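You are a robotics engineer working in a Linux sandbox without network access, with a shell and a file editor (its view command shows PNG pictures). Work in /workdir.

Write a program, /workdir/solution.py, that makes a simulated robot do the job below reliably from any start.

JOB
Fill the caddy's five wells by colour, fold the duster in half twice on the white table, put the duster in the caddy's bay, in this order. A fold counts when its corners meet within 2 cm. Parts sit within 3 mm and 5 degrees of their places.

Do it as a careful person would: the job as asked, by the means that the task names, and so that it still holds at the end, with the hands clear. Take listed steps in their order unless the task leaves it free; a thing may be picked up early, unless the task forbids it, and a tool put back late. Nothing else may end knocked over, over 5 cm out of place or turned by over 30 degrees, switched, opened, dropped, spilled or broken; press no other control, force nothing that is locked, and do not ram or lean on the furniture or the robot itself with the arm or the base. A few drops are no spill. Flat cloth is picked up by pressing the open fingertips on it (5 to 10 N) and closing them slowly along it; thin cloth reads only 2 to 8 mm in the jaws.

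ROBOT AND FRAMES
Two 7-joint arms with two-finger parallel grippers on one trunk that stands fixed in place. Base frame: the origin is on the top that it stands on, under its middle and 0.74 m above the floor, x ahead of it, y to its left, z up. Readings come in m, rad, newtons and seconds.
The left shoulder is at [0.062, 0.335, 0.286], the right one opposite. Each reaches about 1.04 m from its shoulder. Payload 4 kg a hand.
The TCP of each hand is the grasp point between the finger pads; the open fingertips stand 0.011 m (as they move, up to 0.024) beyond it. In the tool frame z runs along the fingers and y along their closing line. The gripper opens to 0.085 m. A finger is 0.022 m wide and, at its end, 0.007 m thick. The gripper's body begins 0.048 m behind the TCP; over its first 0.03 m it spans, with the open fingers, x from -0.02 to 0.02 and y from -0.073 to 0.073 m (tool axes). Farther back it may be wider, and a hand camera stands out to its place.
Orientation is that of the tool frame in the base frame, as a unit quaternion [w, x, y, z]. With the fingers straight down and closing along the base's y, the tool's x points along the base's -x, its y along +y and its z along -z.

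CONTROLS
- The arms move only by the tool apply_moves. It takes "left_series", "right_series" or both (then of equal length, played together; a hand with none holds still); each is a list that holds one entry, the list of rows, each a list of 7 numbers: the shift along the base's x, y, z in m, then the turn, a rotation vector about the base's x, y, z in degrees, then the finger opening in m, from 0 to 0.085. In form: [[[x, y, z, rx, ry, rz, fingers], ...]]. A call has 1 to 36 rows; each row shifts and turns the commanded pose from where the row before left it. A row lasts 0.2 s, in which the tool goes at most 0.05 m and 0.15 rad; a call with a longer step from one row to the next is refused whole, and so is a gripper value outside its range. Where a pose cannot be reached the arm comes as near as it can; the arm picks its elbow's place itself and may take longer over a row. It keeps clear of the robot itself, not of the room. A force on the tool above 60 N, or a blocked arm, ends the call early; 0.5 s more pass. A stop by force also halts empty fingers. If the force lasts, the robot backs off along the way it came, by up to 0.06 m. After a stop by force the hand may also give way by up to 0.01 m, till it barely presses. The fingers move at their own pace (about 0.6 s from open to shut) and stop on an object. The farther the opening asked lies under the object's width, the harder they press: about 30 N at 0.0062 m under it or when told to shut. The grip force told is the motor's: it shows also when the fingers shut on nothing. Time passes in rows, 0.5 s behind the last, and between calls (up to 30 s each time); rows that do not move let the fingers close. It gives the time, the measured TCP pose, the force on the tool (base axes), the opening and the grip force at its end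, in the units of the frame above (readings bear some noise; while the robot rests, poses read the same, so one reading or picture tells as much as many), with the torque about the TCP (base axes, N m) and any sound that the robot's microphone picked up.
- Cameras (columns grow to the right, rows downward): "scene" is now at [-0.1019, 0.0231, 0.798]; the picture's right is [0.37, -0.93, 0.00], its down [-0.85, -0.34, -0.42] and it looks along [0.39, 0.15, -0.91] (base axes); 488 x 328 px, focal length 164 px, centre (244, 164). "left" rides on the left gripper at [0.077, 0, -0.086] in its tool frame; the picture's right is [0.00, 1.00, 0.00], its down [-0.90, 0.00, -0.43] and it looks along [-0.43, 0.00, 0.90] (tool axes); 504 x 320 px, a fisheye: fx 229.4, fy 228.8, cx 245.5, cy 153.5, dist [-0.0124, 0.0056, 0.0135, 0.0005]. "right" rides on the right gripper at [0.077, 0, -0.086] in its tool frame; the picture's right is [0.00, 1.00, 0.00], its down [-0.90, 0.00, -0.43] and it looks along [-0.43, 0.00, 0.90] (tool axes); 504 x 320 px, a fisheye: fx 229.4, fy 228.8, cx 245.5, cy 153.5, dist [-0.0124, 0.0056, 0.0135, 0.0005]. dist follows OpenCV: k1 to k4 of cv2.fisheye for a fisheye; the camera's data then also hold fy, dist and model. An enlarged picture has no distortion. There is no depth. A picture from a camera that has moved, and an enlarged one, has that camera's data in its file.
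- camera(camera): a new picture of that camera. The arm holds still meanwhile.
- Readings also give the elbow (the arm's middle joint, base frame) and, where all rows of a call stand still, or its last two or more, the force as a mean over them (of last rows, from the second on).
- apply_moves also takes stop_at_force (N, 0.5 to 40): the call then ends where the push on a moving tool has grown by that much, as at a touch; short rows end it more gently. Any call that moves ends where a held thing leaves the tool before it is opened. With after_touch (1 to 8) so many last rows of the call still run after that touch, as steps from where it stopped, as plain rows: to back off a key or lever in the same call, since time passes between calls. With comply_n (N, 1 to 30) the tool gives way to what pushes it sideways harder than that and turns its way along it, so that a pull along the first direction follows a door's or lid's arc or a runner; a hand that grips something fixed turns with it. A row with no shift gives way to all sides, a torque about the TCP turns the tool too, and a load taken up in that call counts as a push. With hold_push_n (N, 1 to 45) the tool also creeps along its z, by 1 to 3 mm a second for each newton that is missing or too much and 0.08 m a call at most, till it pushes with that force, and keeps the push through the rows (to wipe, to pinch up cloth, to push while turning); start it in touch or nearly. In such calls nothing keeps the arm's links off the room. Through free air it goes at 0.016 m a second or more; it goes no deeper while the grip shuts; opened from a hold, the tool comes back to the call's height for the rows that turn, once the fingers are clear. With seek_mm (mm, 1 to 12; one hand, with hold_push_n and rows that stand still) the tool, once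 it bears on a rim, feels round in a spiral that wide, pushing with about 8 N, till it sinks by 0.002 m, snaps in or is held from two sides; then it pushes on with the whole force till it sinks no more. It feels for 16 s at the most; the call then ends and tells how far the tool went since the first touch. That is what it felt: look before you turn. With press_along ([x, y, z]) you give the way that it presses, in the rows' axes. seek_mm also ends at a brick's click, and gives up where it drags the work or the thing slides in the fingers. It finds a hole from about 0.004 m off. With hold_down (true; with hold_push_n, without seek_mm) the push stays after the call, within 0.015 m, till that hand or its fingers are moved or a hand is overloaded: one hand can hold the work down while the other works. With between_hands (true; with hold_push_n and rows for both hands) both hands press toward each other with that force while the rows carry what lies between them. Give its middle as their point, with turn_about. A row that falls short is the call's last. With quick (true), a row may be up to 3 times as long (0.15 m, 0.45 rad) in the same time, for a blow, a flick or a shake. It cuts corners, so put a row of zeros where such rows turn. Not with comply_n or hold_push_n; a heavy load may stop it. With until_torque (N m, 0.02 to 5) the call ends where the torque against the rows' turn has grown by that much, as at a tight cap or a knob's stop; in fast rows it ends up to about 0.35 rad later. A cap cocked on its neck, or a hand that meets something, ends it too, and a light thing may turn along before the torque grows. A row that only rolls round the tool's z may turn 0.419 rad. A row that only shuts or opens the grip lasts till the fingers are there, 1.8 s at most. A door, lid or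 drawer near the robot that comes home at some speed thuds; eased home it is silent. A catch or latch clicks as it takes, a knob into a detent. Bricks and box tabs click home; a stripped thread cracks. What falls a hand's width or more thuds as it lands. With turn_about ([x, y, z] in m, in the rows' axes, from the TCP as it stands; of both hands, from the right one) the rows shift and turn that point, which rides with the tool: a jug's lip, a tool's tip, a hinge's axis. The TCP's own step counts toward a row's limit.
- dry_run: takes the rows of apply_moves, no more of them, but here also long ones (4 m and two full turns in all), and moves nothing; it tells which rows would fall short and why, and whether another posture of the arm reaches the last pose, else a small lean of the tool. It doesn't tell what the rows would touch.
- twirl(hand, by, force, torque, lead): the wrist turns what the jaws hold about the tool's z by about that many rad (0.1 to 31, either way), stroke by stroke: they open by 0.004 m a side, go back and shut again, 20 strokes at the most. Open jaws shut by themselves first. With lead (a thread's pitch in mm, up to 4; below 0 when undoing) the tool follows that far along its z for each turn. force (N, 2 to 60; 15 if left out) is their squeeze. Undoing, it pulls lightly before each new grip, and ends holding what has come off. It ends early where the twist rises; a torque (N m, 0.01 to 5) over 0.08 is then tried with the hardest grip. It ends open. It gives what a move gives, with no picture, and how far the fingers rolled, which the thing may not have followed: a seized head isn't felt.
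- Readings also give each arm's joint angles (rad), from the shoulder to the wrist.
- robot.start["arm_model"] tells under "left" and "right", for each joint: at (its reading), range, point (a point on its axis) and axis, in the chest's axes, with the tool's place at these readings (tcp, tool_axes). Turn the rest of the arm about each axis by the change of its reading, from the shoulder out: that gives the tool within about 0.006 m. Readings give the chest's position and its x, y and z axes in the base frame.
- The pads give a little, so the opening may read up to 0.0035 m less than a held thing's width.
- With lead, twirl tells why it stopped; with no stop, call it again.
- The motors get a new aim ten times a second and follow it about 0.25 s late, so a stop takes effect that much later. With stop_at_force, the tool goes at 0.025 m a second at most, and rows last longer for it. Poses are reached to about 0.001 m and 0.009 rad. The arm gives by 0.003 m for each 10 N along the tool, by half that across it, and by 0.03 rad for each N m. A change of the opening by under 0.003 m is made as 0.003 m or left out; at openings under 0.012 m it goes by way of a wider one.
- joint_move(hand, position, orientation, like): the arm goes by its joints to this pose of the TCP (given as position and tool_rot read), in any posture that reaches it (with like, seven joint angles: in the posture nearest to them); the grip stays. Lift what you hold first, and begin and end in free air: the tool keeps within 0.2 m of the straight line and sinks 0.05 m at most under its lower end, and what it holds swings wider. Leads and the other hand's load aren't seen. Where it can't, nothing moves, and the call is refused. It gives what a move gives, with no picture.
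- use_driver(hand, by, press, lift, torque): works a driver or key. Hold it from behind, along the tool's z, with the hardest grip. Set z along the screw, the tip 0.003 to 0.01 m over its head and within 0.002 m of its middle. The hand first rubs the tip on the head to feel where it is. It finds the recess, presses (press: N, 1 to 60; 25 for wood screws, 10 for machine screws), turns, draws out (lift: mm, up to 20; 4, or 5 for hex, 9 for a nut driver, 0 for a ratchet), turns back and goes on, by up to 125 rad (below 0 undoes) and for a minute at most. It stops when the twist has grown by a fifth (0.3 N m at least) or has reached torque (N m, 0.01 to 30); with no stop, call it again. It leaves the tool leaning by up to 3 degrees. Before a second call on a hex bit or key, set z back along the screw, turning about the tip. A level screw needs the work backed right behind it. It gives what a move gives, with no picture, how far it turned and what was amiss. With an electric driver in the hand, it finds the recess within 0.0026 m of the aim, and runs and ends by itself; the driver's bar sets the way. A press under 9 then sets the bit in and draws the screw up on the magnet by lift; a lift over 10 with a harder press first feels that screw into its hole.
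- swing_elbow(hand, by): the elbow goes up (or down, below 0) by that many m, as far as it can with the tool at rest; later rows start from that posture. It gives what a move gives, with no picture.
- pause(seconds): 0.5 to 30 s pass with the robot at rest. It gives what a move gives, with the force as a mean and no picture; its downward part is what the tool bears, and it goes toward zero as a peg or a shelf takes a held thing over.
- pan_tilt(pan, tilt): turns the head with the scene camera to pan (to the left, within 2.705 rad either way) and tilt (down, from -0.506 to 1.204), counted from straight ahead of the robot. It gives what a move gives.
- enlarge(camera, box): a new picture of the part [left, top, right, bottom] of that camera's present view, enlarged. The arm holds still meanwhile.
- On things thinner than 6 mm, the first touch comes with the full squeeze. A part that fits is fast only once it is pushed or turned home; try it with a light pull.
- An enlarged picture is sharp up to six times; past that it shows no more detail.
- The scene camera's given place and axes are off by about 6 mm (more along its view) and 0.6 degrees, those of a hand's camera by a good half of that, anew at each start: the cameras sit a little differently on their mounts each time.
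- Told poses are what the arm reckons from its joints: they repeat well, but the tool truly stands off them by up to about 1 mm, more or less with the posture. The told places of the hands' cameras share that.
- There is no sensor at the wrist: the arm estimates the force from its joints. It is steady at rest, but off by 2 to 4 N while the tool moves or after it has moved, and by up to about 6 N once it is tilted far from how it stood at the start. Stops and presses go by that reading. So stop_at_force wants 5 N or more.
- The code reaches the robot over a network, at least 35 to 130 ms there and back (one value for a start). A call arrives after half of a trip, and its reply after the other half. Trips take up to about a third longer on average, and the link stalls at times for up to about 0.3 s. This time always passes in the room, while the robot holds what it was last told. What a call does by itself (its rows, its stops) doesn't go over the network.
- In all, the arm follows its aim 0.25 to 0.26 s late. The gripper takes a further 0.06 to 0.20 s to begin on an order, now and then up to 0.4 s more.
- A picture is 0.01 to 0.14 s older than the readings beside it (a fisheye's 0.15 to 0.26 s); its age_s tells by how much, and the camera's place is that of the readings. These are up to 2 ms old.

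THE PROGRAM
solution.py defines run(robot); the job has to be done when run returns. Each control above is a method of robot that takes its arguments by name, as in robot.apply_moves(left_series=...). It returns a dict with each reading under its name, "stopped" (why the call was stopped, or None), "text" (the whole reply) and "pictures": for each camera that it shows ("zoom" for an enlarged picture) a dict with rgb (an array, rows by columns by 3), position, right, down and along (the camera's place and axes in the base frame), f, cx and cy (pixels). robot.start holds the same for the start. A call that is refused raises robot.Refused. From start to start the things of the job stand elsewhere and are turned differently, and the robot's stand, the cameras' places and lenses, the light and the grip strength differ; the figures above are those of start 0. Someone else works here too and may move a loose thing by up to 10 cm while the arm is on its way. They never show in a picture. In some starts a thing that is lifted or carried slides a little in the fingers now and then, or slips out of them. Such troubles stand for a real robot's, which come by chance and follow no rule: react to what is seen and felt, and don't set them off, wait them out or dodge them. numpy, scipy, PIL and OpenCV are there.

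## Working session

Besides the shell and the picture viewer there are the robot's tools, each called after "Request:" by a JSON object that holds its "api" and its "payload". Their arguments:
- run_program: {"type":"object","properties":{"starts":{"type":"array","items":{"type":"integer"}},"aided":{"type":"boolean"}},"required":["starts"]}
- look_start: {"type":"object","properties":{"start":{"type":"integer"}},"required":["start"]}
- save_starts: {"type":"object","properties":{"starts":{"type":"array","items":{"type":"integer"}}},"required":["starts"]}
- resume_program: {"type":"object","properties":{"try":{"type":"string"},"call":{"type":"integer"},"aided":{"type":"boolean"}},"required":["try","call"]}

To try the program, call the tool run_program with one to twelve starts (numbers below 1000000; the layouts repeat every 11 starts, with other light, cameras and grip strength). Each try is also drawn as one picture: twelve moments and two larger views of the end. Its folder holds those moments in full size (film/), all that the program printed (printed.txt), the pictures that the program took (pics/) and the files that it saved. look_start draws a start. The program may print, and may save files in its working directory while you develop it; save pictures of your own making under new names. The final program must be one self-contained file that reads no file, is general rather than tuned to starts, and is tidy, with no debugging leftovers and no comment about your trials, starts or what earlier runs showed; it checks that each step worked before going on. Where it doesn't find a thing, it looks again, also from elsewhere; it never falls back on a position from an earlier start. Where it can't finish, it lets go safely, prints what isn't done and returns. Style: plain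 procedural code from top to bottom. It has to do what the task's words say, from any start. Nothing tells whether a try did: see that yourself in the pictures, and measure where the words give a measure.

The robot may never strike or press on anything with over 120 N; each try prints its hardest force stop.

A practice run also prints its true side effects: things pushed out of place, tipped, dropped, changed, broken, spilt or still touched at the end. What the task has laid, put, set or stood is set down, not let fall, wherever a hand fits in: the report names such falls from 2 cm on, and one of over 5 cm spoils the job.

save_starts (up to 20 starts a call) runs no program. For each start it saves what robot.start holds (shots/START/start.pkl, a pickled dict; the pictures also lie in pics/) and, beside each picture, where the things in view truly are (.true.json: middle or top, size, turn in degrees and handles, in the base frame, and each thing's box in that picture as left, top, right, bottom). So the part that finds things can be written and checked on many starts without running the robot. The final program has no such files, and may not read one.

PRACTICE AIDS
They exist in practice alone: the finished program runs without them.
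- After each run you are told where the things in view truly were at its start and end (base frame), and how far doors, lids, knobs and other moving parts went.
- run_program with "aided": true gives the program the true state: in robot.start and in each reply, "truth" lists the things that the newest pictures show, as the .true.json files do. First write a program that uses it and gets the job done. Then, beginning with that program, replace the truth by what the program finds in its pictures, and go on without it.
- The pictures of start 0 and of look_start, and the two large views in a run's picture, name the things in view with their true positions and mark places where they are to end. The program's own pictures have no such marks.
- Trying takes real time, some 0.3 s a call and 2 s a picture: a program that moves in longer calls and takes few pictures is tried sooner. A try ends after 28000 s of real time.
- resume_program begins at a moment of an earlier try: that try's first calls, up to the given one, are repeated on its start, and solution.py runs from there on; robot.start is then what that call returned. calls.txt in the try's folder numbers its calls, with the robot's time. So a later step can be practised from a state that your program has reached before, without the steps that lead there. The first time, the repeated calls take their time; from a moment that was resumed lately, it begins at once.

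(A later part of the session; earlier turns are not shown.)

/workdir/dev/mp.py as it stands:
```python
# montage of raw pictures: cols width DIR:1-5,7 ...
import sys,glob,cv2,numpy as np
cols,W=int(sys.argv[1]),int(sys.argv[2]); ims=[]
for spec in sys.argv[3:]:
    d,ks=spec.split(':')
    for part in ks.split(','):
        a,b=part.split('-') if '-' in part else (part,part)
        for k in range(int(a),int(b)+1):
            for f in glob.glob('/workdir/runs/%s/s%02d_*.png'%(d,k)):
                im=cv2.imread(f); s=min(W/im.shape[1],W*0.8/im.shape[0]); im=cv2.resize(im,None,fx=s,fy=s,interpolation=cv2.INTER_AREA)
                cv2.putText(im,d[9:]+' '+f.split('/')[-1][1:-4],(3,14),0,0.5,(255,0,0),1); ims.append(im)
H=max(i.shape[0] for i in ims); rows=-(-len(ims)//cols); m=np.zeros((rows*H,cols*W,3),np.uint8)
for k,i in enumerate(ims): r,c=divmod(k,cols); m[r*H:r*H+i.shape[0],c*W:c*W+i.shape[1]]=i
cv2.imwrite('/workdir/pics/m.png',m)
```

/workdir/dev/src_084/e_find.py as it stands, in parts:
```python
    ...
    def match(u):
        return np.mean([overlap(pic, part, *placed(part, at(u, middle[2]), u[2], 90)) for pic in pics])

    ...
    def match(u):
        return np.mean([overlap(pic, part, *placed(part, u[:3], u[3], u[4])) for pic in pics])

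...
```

```bash
cd /workdir && cat > dev/tr.py <<'EOF'
import sys,re,glob,numpy as np,collections
rows=[]
for d in sorted(sum([glob.glob('runs/%s_start*'%a) for a in sys.argv[1:]],[])):
    try: L=open(d+'/log.txt').read().split('\n')
    except: continue
    prev=None; act=None
    for l in L:
        m=re.match(r'\[(\d+) (\d+)s\] (\S+) ?(.*)',l)
        if not m: continue
        n,t,tag,rest=m.groups()
        if tag=='TRUE' and ' seen ' in l:
            c=np.array(eval(rest[rest.index('[['):rest.index(']]')+2])); share=float(rest[rest.index(']]')+2:].split()[0])
            if act and act['p']:
                ds=[np.linalg.norm(prev[0][:,:2]-1000*np.array(s[0]),axis=1).min() for s in act['s']]
                kind='+'.join(sorted(('c' if s[3] else '')+('h' if s[2] in (0,20,45) else str(s[2])) for s in act['s']))+(' O' if act['over'] else '')
                rows.append((kind,prev[1],share,int(t)-prev[2],ds,act['stop'],d[5:],prev[3],max(p[2] for p in act['p'][0])))
            prev=(c,share,int(t),int(rest.split()[0])); act=None
        elif tag=='sites':
            try: act={'s':eval(rest[:rest.index(')]')+2]),'over':'OVER' in rest,'p':[],'stop':0}
            except: act=None
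        elif tag=='pinched' and act: act['p'].append(eval(rest[:rest.index(']')+1]))
        elif tag=='STOP' and act: act['stop']=1
g=collections.defaultdict(list)
for r in rows: g[r[0]].append(r)
for k,v in sorted(g.items()):
    print('%-12s n=%3d before %.2f after %.2f t=%.0f'%(k,len(v),np.mean([r[1] for r in v]),np.mean([r[2] for r in v]),np.mean([r[3] for r in v])),' '.join('%d>%d%s'%(100*r[1],100*r[2],'!'*r[5]) for r in sorted(v,key=lambda r:r[1])))
EOF
python3 dev/tr.py 083 084 | cut -c1-900; python3 dev/tw.py 7 084_start68:1-28 && cp pics/m.png pics/m1.png
```

```text
None         n=  2 before 0.23 after 0.31 t=48 23>22 23>40
cC+cC        n= 19 before 0.72 after 0.83 t=72 37>34 38>39 44>80 47>38 54>97 59>88 61>97 69>98 70>91 70>95 76>98 81>98 83>97 92>97 93>99 96>97 97>98 98>94 99>49
cC+cC O      n= 31 before 0.86 after 0.91 t=61 36>66 48>51 54>98 59>96 61>97 75>92 79>92 80>96 85>97 86>98 88>98 91>95 92>97 92>47! 92>92 92>90 93>93 94>97 94>98 95>91 96>94 97>91 97>98 97>95 98>96 98>94 98>96 98>96 98>98 98>91 99>98
cNone        n= 33 before 0.35 after 0.41 t=47 21>36 21>33 21>24 24>48 24>44! 26>44 27>41 27>40 27>43 28>28 28>39 31>54 31>24 32>33 32>44 33>49 33>35 34>38 35>51 36>68 36>41 37>59 37>36 37>35 39>26! 40>41 41>43 47>38! 47>42 49>36 53>39 63>65 69>49
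ce           n= 64 before 0.32 after 0.40 t=47 18>41 18>36 20>46 20>47 20>38 20>45 21>35 21>40 21>32 21>48 21>38 21>38 21>47 21>41 22>35 22>42 22>32 22>34 22>34 24>62 24>41 25>28 26>27 26>32 27>28 28>37 28>43 28>44 30>50 31>30 32>37 32>41 33>45 33>28 33>43 33>51 33>28 33>41 34>40 34>40 35>38 35>39 35>39 36>49 36>31 38>44 38>36 38>47 39>35 39>30 39>35 40>47 41>43 41>39 42>44 43>59! 47>51 49>36 49>56 51>51 51>61 51>16 61>23 74>41
ch+ch        n=  5 before 0.79 after 0.79 t=70 49>33 72>86 83>85 94>98 96>92
ch+ch O      n=  7 before 0.77 after 0.84 t=61 56>95 66>95 74>75 80>98 81>45 89>92 95>91
ch+h         n= 26 before 0.60 after 0.69 t=68 28>35 40>75 41>89! 43>81 43>83 44>45 44>71 47>70 47>74 50>33! 51>82 52>61 53>69 59>75 61>30! 65>63 67>72 67>79 68>56 71>63 74>76 85>74 88>75 89>92 91>89 91>83
ch+h O       n= 17 before 0.62 after 0.71 t=58 38>53 44>38! 46>60 53>49 53>47 56>93 56>56 57>69 60>94 63>90 63>81 63>89 75>79 77>33 79>80 80>95 82>98
cr+r         n= 32 before 0.45 after 0.53 t=67 30>36 30>42 35>33 36>74 36>70 36>32 38>43 40>33 40>37 40>53 41>46 41>52 41>66 41>49 41>47 41>28! 43>37 44>73 44>67 45>63 45>57 47>59 49>33 49>63 49>66 49>63 50>41 51>49 63>65 65>61 73>77 75>85
cr+r O       n= 25 before 0.47 after 0.50 t=60 34>47! 35>31 38>53 39>47 39>28! 40>61 41>41 41>54 42>80 43>39 43>53 45>43 45>40 46>31 46>59 47>49 47>26! 47>34 48>67 49>50 51>41 59>61 62>79 66>36 75>88
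h+h          n=  1 before 0.66 after 0.77 t=58 66>77
h+h O        n=  3 before 0.39 after 0.44 t=47 35>46 38>47 43>40
```

View /workdir/pics/m1.png

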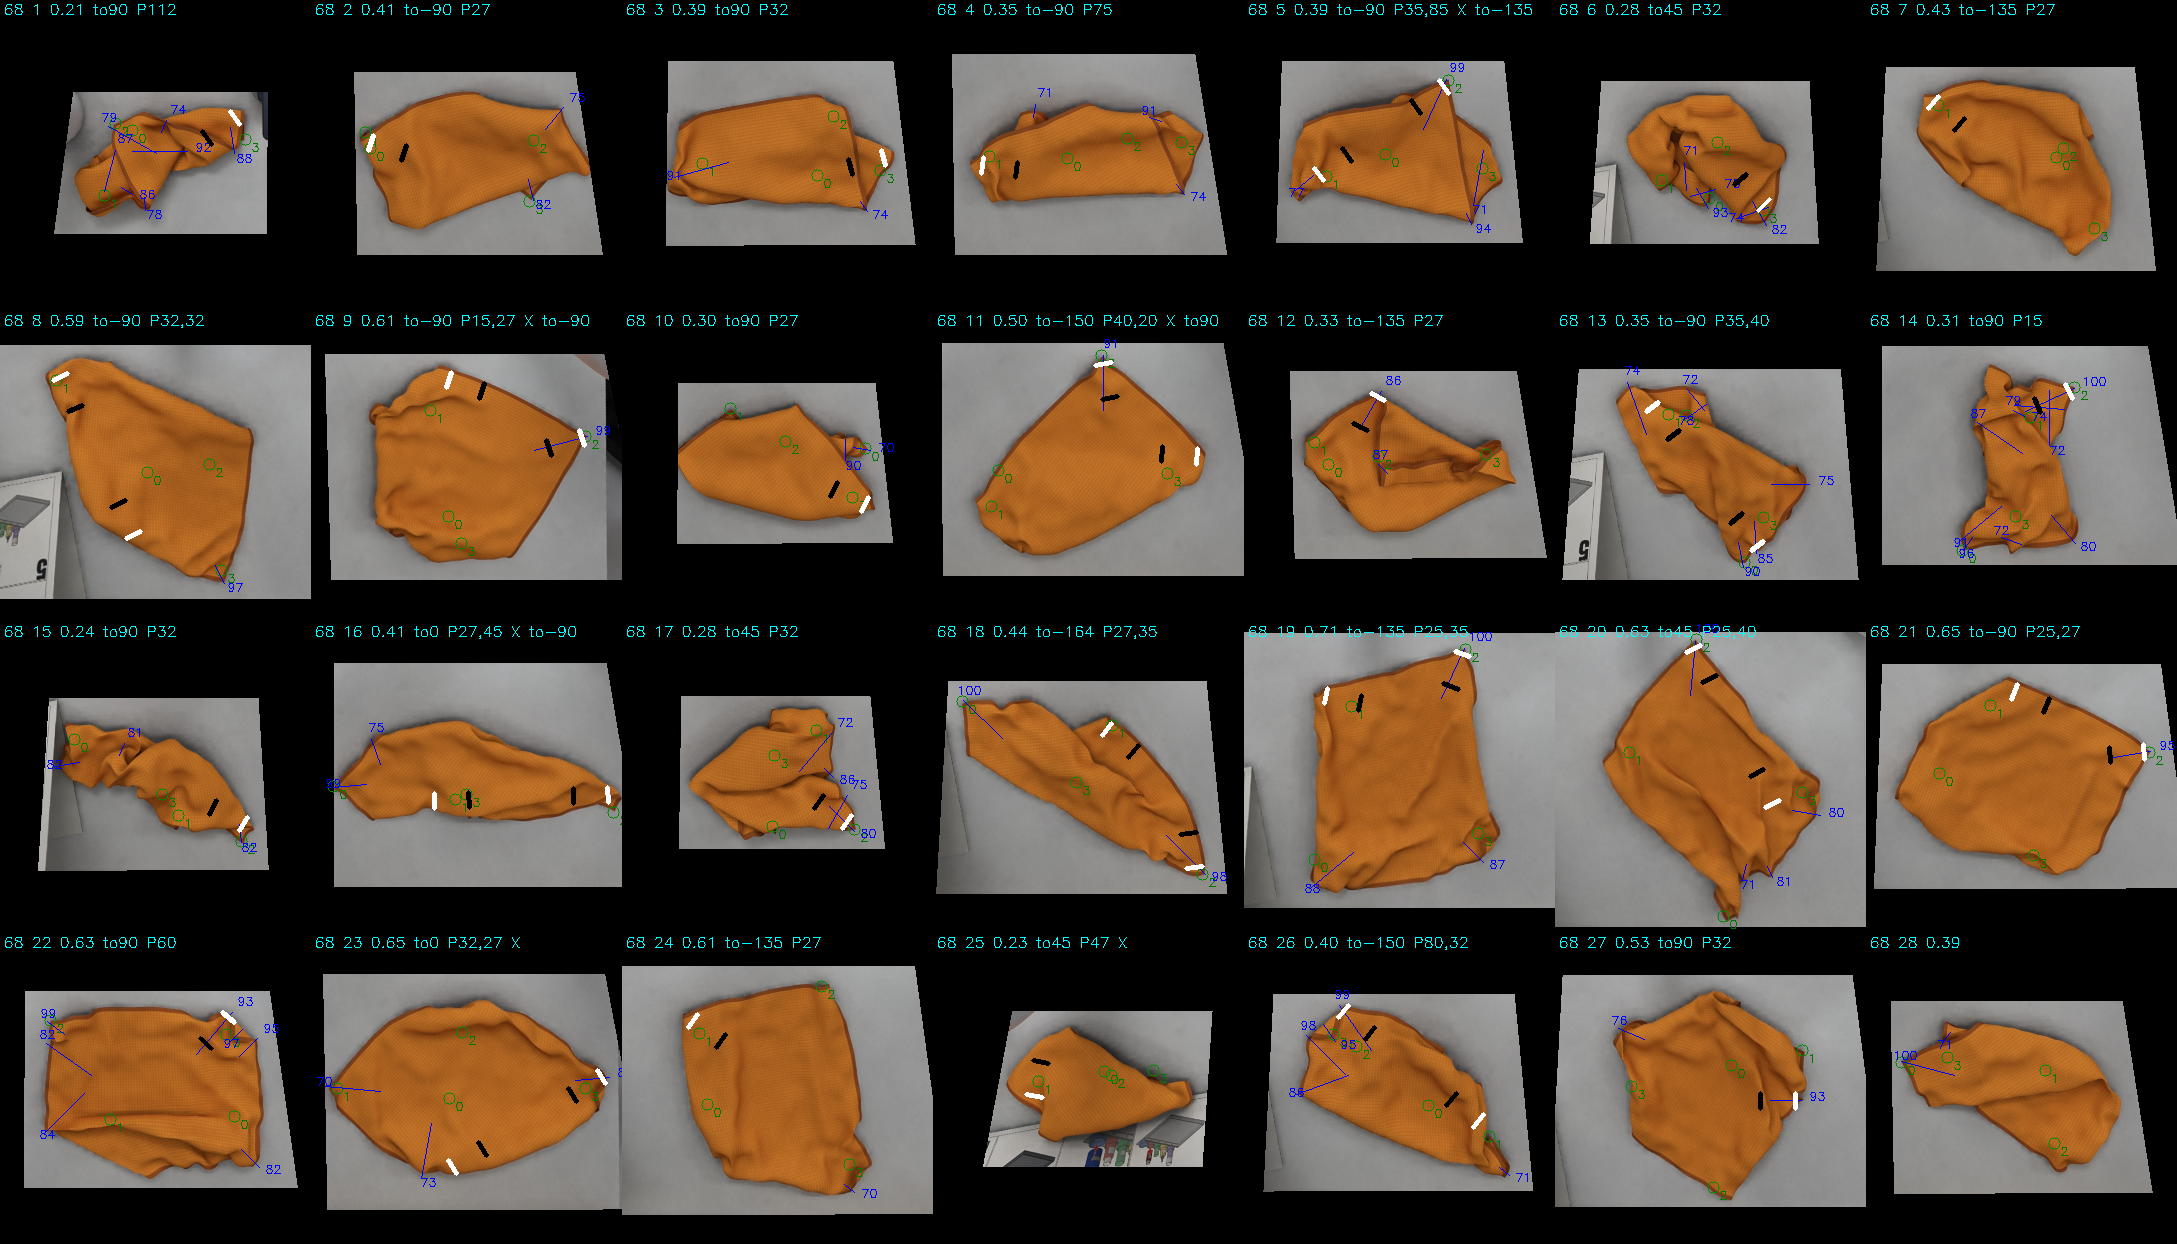

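```bash
cd /workdir && sed -n '304,360p;547,582p' runs/084_start60/calls.txt | cut -c1-110; python3 dev/mp.py 4 400 084_start63:35-43 084_start62:30,31 084_start64:36 && cp pics/m.png pics/m1.png; grep -n "TRUE \(35\|36\|37\|38\|39\|40\|41\) \|pass\|over the bay" runs/084_start63/log.txt | cut -c1-220
```

```text
304 482.4 s enlarge
305 484.5 s dry_run
306 489.5 s apply_moves
307 489.6 s enlarge
308 492.4 s apply_moves
309 493.1 s apply_moves
310 494.2 s apply_moves
311 495.4 s apply_moves
312 497.6 s apply_moves
313 498.6 s pause
314 505.3 s apply_moves
315 506.4 s pause
316 513.7 s apply_moves
317 514.8 s pause
318 516.1 s apply_moves
319 521.1 s apply_moves
320 522.4 s apply_moves
321 523.5 s pause
322 524.6 s apply_moves
323 526.3 s apply_moves
324 527.5 s apply_moves
325 529.1 s apply_moves
326 530.8 s swing_elbow
327 530.9 s dry_run
328 538.2 s apply_moves
329 538.2 s enlarge
330 538.3 s enlarge
331 545.7 s dry_run
332 553.2 s apply_moves
333 553.3 s enlarge
334 556.1 s apply_moves
335 556.9 s apply_moves
336 558.0 s apply_moves
337 559.1 s apply_moves
338 561.3 s apply_moves
339 562.4 s pause
340 568.9 s apply_moves
341 569.9 s pause
342 577.0 s apply_moves
343 578.1 s pause
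344 578.8 s apply_moves
345 580.4 s apply_moves
346 582.0 s apply_moves
347 583.3 s apply_moves
348 588.3 s apply_moves
349 589.6 s apply_moves
350 590.7 s pause
351 591.8 s apply_moves
352 593.4 s apply_moves
353 594.5 s apply_moves
354 596.1 s apply_moves
355 596.2 s dry_run
356 602.5 s apply_moves
357 602.5 s enlarge
358 602.6 s enlarge
359 614.5 s dry_run
360 619.4 s apply_moves
547 1006.2 s enlarge
548 1006.8 s dry_run
549 1012.3 s apply_moves
550 1012.4 s enlarge
551 1013.4 s apply_moves
552 1015.4 s apply_moves
553 1017.1 s apply_moves
554 1022.1 s apply_moves
555 1023.2 s apply_moves
556 1024.3 s pause
557 1025.5 s apply_moves
558 1027.0 s apply_moves
559 1028.7 s apply_moves
560 1030.2 s apply_moves
561 1031.4 s swing_elbow
562 1031.5 s dry_run
563 1037.8 s apply_moves
564 1037.8 s enlarge
565 1037.9 s enlarge
566 1038.5 s dry_run
567 1043.9 s apply_moves
568 1044.0 s enlarge
569 1044.9 s apply_moves
570 1046.8 s apply_moves
571 1048.5 s apply_moves
572 1054.1 s apply_moves
573 1055.2 s apply_moves
574 1056.3 s pause
575 1057.5 s apply_moves
576 1059.0 s apply_moves
577 1060.2 s apply_moves
578 1062.5 s apply_moves
579 1062.5 s dry_run
580 1067.9 s apply_moves
581 1067.9 s enlarge
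582 1068.0 s enlarge
330:[795 1360s] TRUE 35 under [[333, 466, 11], [336, 470, 7], [339, 465, 16], [338, 465, 11]] 0.25 dist [5, 5, 6, 7, 8, 11]
332:[798 1364s] TRUE 36 taken [[334, 469, 10], [338, 473, 8], [338, 468, 14], [338, 468, 11]] 0.25 dist [3, 4, 6, 6, 6, 8]
334:[799 1364s] TRUE 37 seen [[334, 469, 10], [338, 473, 8], [338, 468, 14], [338, 468, 11]] 0.25 dist [3, 4, 6, 6, 6, 8]
337:[800 1368s] pass (array([ 0.33 ,  0.017,  0.257, 90.   , 45.   ,  0.   ,  0.   ]), array([  0.33  ,  -0.0283,   0.2765, -90.    ,  15.    ,   0.    ,   0.    ]))
338:[807 1380s] TRUE 38 offered [[304, -15, 269], [297, -4, 256], [323, -19, 271], [321, -18, 271]] 0.09 dist [2, 17, 18, 20, 32, 34]
339:[808 1380s] TRUE 39 offered [[304, -15, 269], [297, -4, 256], [323, -20, 271], [321, -18, 271]] 0.09 dist [3, 17, 18, 20, 32, 34]
340:[810 1390s] passed 0.0042
341:[812 1392s] TRUE 40 passed [[328, -19, 260], [255, 16, 2], [330, -18, 275], [329, -18, 273]] 0.14 dist [2, 13, 15, 270, 283, 285]
342:[820 1407s] over the bay [-0.7076 -0.7067] 0.0042 [  0.0203  -0.643    0.0434 -34.3084  10.5453  45.993    0.    ]
344:[824 1411s] over the bay [-0.7244 -0.6893] 0.0042 [  0.0152  -0.6337   0.0434 -35.6937  10.5453  45.993    0.    ]
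346:[827 1416s] TRUE 41 laid [[16, -623, 29], [-6, -616, 10], [7, -628, 42], [9, -628, 40]] 0.25 dist [3, 14, 17, 30, 36, 37]
```

View /workdir/pics/m1.png

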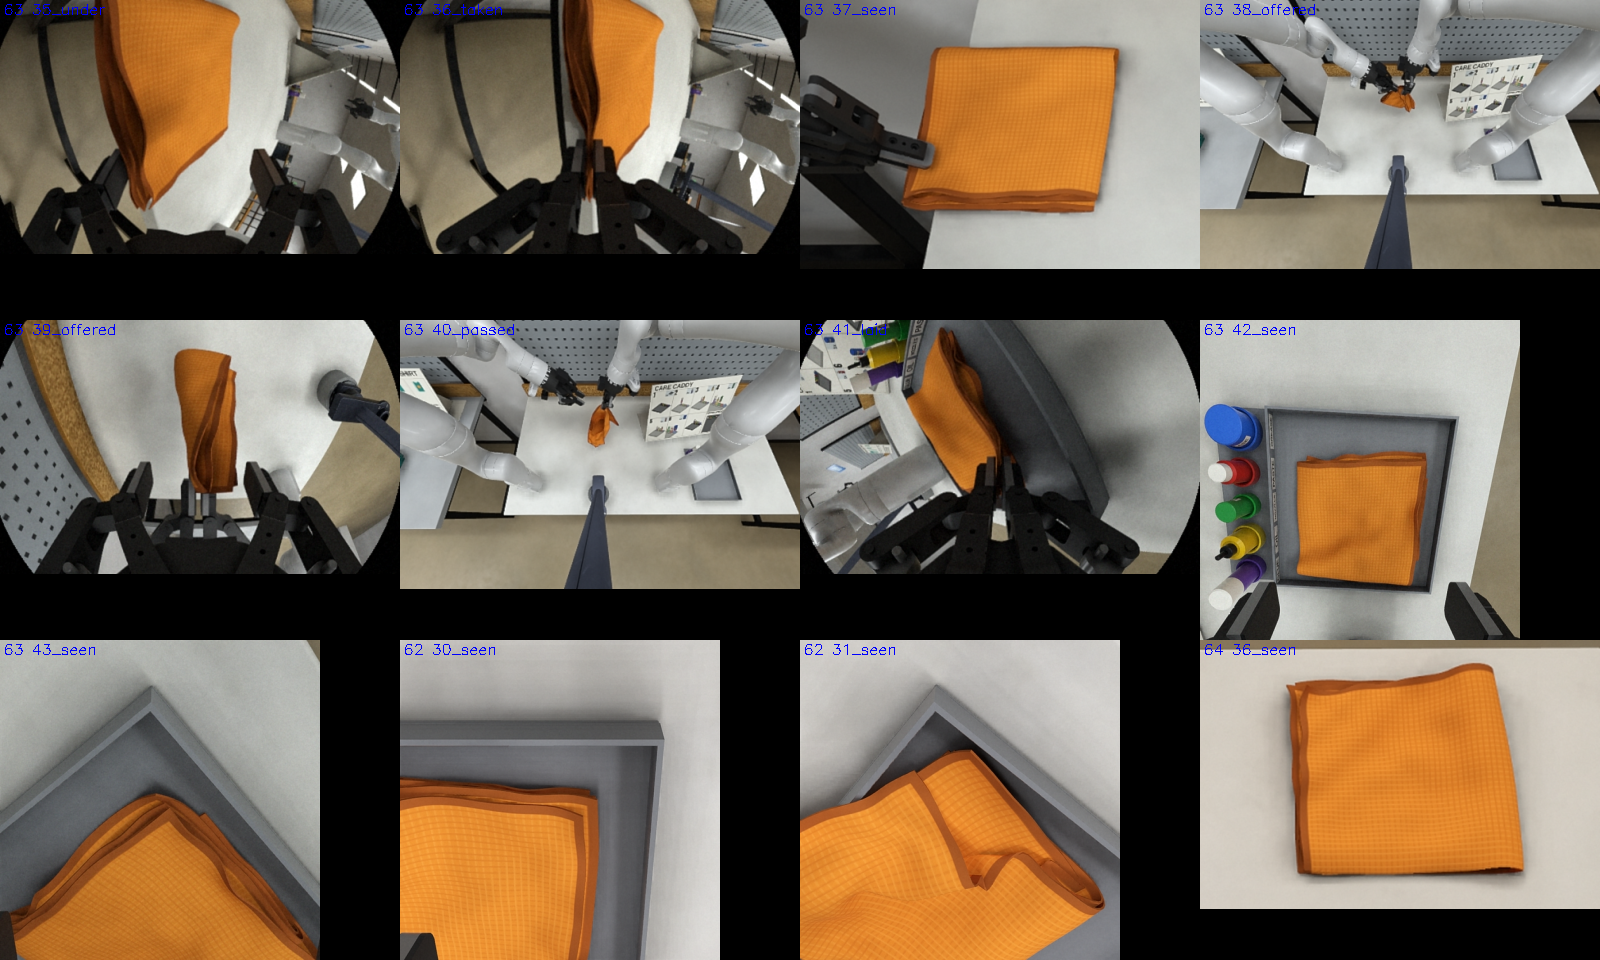

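```bash
cd /workdir; cat > dev/f1.py <<'EOF'
import sys,re,glob,numpy as np
for d in sorted(sum([glob.glob('runs/%s_start*'%a) for a in sys.argv[1:]],[])):
    try: L=open(d+'/log.txt').read().split('\n')
    except: continue
    st=0; lack=''
    for l in L:
        m=re.match(r'\[(\d+) (\d+)s\] (\S+) ?(.*)',l)
        if not m: continue
        n,t,tag,rest=m.groups()
        if tag=='TRUE' and ' seen ' in l:
            c=np.array(eval(rest[rest.index('[['):rest.index(']]')+2])); dist=eval(rest[rest.index('dist')+5:])
            if st==2: print(d[5:],'z',prev[:,2],'sides',pd,'lack',lack,'pinch',pin,'plan',plans,'-> z',c[:,2],dist[:2]); st=0
            prev,pd=c,dist; plans=[]
        elif tag=='lack': lack=round(1000*float(rest.split()[0]))
        elif tag=='plan' and 'array' in rest: plans.append((round(float(rest.split()[0]),2),round(float(rest.split()[1]))))
        elif tag=='fold' and rest[0]=='1': st=1
        elif tag=='pinched' and st: pin=[round(1000*x[2],1) for x in eval(rest[:rest.index(']')+1])]; st=2
EOF
python3 dev/f1.py 072 074 083 084; cat src/e_find.py | sed -n 150,300p
```

```text
072_start12 z [1 2 1 1] sides [288, 309, 312, 312, 413, 449] lack  pinch [2.9, 2.9] plan [(0.05, -82)] -> z [5 1 2 4] [10, 22]
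072_start17 z [ 1  5  1 10] sides [306, 310, 311, 314, 434, 443] lack  pinch [2.9, 2.5] plan [(0.03, 0)] -> z [ 1  1  3 11] [13, 15]
072_start20 z [1 1 1 1] sides [310, 311, 312, 316, 437, 447] lack  pinch [2.4, 2.7] plan [(0.02, 2)] -> z [1 1 3 1] [7, 8]
072_start20 z [ 8  2  1 13] sides [303, 305, 306, 308, 421, 443] lack  pinch [2.4, 2.4] plan [(0.02, -1)] -> z [ 1  1  4 16] [16, 18]
074_start25 z [5 6 4 6] sides [306, 308, 310, 311, 433, 440] lack 6 pinch [4.5, 4.5] plan [(0.03, 0)] -> z [1 1 4 8] [8, 14]
074_start26 z [1 4 1 1] sides [313, 314, 314, 316, 442, 446] lack 3 pinch [2.4, 2.4] plan [(0.02, 4)] -> z [1 1 1 1] [6, 8]
074_start33 z [1 4 7 1] sides [308, 310, 311, 312, 436, 441] lack 3 pinch [2.4, 5.6] plan [(0.03, 4)] -> z [2 8 6 1] [8, 14]
074_start37 z [2 1 1 4] sides [308, 311, 313, 317, 439, 444] lack 3 pinch [4.8, 3.3] plan [(0.01, -1)] -> z [1 4 1 1] [8, 17]
074_start39 z [5 5 2 7] sides [307, 309, 315, 315, 438, 443] lack 4 pinch [2.4, 6.3] plan [(0.03, -9)] -> z [ 5  1  1 12] [13, 26]
083_start40 z [1 1 5 1] sides [305, 309, 310, 311, 433, 441] lack 6 pinch [2.4, 6.9] plan [(0.07, 1), (0.11, 90)] -> z [2 1 6 6] [7, 9]
083_start43 z [1 2 1 5] sides [306, 308, 311, 312, 437, 439] lack 4 pinch [2.6, 2.3] plan [(0.58, -88)] -> z [ 4  1  7 10] [4, 7]
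083_start44 z [4 1 1 7] sides [309, 310, 310, 312, 438, 439] lack 2 pinch [2.4, 2.4] plan [(0.07, -1)] -> z [9 3 1 1] [4, 10]
083_start45 z [4 5 1 1] sides [310, 311, 312, 313, 439, 442] lack 4 pinch [2.3, 2.3] plan [(0.08, 8), (0.11, -81)] -> z [1 1 3 1] [6, 7]
083_start47 z [ 8  1  1 11] sides [306, 307, 309, 313, 436, 438] lack 5 pinch [5.6, 2.3] plan [(0.07, 2), (0.11, -89)] -> z [ 1  1  2 13] [5, 12]
083_start48 z [1 1 3 1] sides [309, 310, 310, 310, 435, 441] lack 4 pinch [5.3, 5.9] plan [(0.07, -1), (0.11, 88)] -> z [1 2 2 1] [7, 9]
083_start49 z [6 2 3 2] sides [309, 312, 314, 315, 439, 445] lack 6 pinch [2.5, 2.5] plan [(0.08, 9), (0.11, -80)] -> z [7 6 1 1] [9, 9]
083_start50 z [9 1 5 1] sides [310, 311, 313, 315, 439, 445] lack 6 pinch [3.2, 2.8] plan [(0.07, 2), (0.11, -90)] -> z [1 5 6 3] [5, 5]
083_start52 z [11  8  2  1] sides [310, 310, 311, 313, 439, 441] lack 4 pinch [2.5, 2.9] plan [(0.57, -89)] -> z [ 1 14  3  1] [2, 15]
084_start55 z [ 4  1  4 20] sides [303, 307, 311, 311, 429, 441] lack 2 pinch [4.8, 6.8] plan [(0.07, 4), (0.11, -87)] -> z [ 8  1  1 21] [18, 33]
084_start55 z [ 5  1 11 16] sides [305, 305, 307, 309, 430, 437] lack 5 pinch [2.4, 2.4] plan [(0.07, 1), (0.11, -88)] -> z [ 1  3 18  1] [8, 25]
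084_start58 z [ 6 12  1 12] sides [307, 308, 310, 310, 430, 444] lack 4 pinch [2.4, 1.9] plan [(0.07, 7), (0.11, -82)] -> z [14 15  4  1] [17, 17]
084_start59 z [1 1 4 1] sides [311, 313, 314, 315, 441, 445] lack 1 pinch [2.3, 4.9] plan [(0.07, -5), (0.11, 85)] -> z [1 1 5 3] [3, 6]
084_start60 z [1 1 1 1] sides [310, 312, 313, 317, 441, 444] lack 3 pinch [2.4, 2.4] plan [(0.07, -4), (0.11, 86)] -> z [2 1 1 3] [2, 7]
084_start62 z [10  5  1  1] sides [306, 307, 308, 314, 434, 439] lack 5 pinch [4.9, 2.3] plan [(0.07, -1), (0.11, 90)] -> z [1 1 1 5] [4, 6]
084_start63 z [10  1 14  1] sides [308, 309, 311, 312, 437, 439] lack 5 pinch [2.3, 2.3] plan [(0.57, -88)] -> z [10  6  5  2] [6, 12]
084_start64 z [1 1 1 9] sides [308, 310, 311, 312, 436, 441] lack 4 pinch [5.7, 2.4] plan [(0.08, -20), (0.1, 70)] -> z [ 2 11  7 13] [19, 26]
084_start64 z [ 5  1  3 10] sides [304, 308, 310, 310, 429, 442] lack 8 pinch [2.4, 5.1] plan [(0.07, 3), (0.11, -86)] -> z [7 4 1 1] [8, 9]


def bay_frame():
    """The bay's middle and its axes: along the row of wells, and away from it to the right."""
    first, last = S["wells"]["purple"], S["wells"]["blue"]
    along = unit(last - first)
    axes = np.array([along, [along[1], -along[0]]])
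    return first + [0.088, 0.138] @ axes, axes


def bay_walls():
    middle, axes = bay_frame()
    steps = np.linspace(-1, 1, 27)
    spots = np.array([spot for t in steps for spot in ((t, -1), (t, 1), (-1, t), (1, t))]) * (BAY / 2 + 0.0025)
    return [[*xy, 0.003, WELL_TOP] for xy in middle + spots @ axes]


def ground(xy):
    """Height of what a part stands on at xy: the table or the floor of the caddy's bay."""
    middle, axes = bay_frame()
    return WELL_FLOOR if np.all(np.abs(axes @ (xy[:2] - middle)) < BAY / 2) else 0.0


def fit_lying(pics, part, middle):
    """The best match of the part lying flat at middle's height: (x, y, z, heading of its top) and the score."""
    def match(u):
        return np.mean([overlap(pic, part, *placed(part, at(u, middle[2]), u[2], 90)) for pic in pics])

    turn = max(range(0, 180, 15), key=lambda a: match([*middle[:2], a]))
    u, score = max((climb(match, [*middle[:2], a], [0.005, 0.005, 8]) for a in (turn, turn + 180)), key=lambda fit: fit[1])
    return [*u[:2], middle[2], u[2]], score


def find_part(pic, part, middle, reach):
    """The best match of the part, standing or lying, near middle: (score, foot, axis)."""
    colour = part["colour"]
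    seen = ndimage.binary_closing(colour_map(pic, colour) > 0.5, iterations=2)
    _, _, stats, centres = cv2.connectedComponentsWithStats(seen.astype(np.uint8))
    best = (0.0, None, None)
    for index in 1 + np.argsort(-stats[1:, cv2.CC_STAT_AREA])[:12]:
        xy = on_level(pic, centres[index], middle_of(part))[:2]
        full = max(cv2.contourArea(outline) for outline, _ in outlines(pic, part, at(xy, 0), UP))
        ruled_out = any(np.linalg.norm(xy - place) < 0.022 for place in [S["wells"][colour]] + S["ruled out"])
        if ruled_out or np.linalg.norm(xy - middle[:2]) > reach or not 0.15 < stats[index, cv2.CC_STAT_AREA] / (full + 1) < 5:
            continue
        level = ground(xy)
        xy, score = climb(lambda u: overlap(pic, part, at(u, level), UP), xy, [0.004, 0.004])
        best = max(best, (score, at(xy, level), UP), key=lambda match: match[0])
        if score < 0.8:
            u, score = fit_lying([pic], part, on_level(pic, centres[index], level + part["radius"]))
            best = max(best, (score - 0.08, *placed(part, u[:3], u[3], 90)), key=lambda match: match[0])
    return best


def note_parts(pic, middle, reach, but=None):
    """Notes the loose parts that the picture shows."""
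    for part in PARTS:
        if part["colour"] not in S["filled"] and part["colour"] != but:
            score, foot, axis = find_part(pic, part, middle, reach)
            trace("survey", pic["camera"], part["colour"], score, foot, axis)
            if score > (0.6 if part["colour"] in S["loose"] else 0.42):
                S["loose"][part["colour"]] = foot, axis


def survey(wanted):
    """Looks where the loose parts and the duster are, from more places until the wanted ones are found."""
    def found():
        return all(part["colour"] in S["loose"] or part["colour"] in S["filled"] for part in wanted)

    middle = np.array([0.22, 0.0])
    for aside in (False, True):
        if aside:
            park(*HANDS)
        pic = look("scene", [[x, y, 0] for x in (-0.04, 0.52) for y in (-0.36, 0.36)])
        note_heap(pic)
        note_parts(pic, middle, 0.4)
        if found():
            return
    places = [(0.13, 0.0), bay_frame()[0], (0.3, 0.25), (0.3, -0.25), (0.4, 0.0), (0.0, 0.15), (0.0, -0.15)]
    for hand in (S["near"], other(S["near"])):
        for place in places:
            if view(hand, at(place, 0), 0.33, 25, (0, 40, -40, 80, -80, 120, -120)):
                note_parts(look(hand), np.array(place), 0.3)
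                if found():
                    break
        park(hand)
        if found():
            return


def study_fallen(part):
    """Measures from two sides how a part lies that is not upright; tells whether that went well."""
    colour = part["colour"]
    foot, axis = S["loose"][colour]
    middle = foot + axis * middle_of(part)
    hand, pics, sights = S["near"], [], []
    for turns in ((-50, -80, -20, -110), (50, 80, 20, 110), (0, 130, -130)):
        if len(pics) < 2 and any(view(hand, middle, distance, 30, turns) for distance in (0.2, 0.3)):
            score, foot, axis = find_part(look(hand), part, middle, 0.15)
            if score > 0.25:
                middle = foot + axis * middle_of(part)
                pics.append(look(hand, around(middle, 0.06, 0, 0.06)))
                sights.append((pics[-1]["pose"][0], unit(middle - pics[-1]["pose"][0])))
    if len(pics) < 2:
        return False
    planes = [np.eye(3) - np.outer(way, way) for _, way in sights]
    crossing = np.linalg.solve(sum(planes), sum(plane @ eye for plane, (eye, _) in zip(planes, sights)))

    def match(u):
        return np.mean([overlap(pic, part, *placed(part, u[:3], u[3], u[4])) for pic in pics])

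    flat, score = fit_lying(pics, part, at(middle, ground(middle) + part["radius"]))
    matches = [([*flat, 90], score + 0.03)]
    if score < 0.88:
        for tilt in (5, 35, 65, 90):
            turn = max(range(0, 360, 20), key=lambda a: match([*crossing, a, tilt]))
            for start in ([*crossing, turn, tilt], [*crossing, turn + 180, 180 - max(tilt, 70)]):
                matches.append(climb(match, start, [0.005, 0.005, 0.005, 8, 8]))
    u, score = max(matches, key=lambda fit: fit[1])
    trace("fallen", colour, matches[0], u, score)
    S["loose"][colour] = placed(part, u[:3], u[3], u[4])
    return score > 0.55


def calibrate_on_parts():
    """Corrects the other two cameras by the standing parts, as the near hand's camera measures them; gives the head's sightings."""
    middle = at(np.mean([foot for foot, _ in S["loose"].values()], axis=0), 0)
    places = {}
    for camera in (S["near"], other(S["near"]), "scene"):
        if camera == "scene":
            park(*HANDS)
        elif not any(view(camera, middle, distance, 15, (0, 30, -30, 60, -60)) for distance in (0.38, 0.3, 0.45)):
            continue
        sightings = []
        for part in PARTS:
            colour = part["colour"]
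            if colour in S["loose"] and (camera == S["near"] or colour in places):
                foot = S["loose"][colour][0]
                pic = look(camera, around(foot, 0.06, 0, 0.07))
                score, foot, axis = find_part(pic, part, foot, 0.04)
                trace("landmark", camera, colour, score, foot)
                if score > 0.7 and upright(axis) and camera == S["near"]:
                    places[colour], S["loose"][colour] = foot[:2], (foot, axis)
                elif score > 0.7 and upright(axis):
                    sightings.append((pic, project(pic, foot + UP * middle_of(part)), colour, middle_of(part), places[colour]))
        if sightings:
            calibrate(camera, sightings)
            trace("mount", camera, S["mount"][camera])
    return sightings
```

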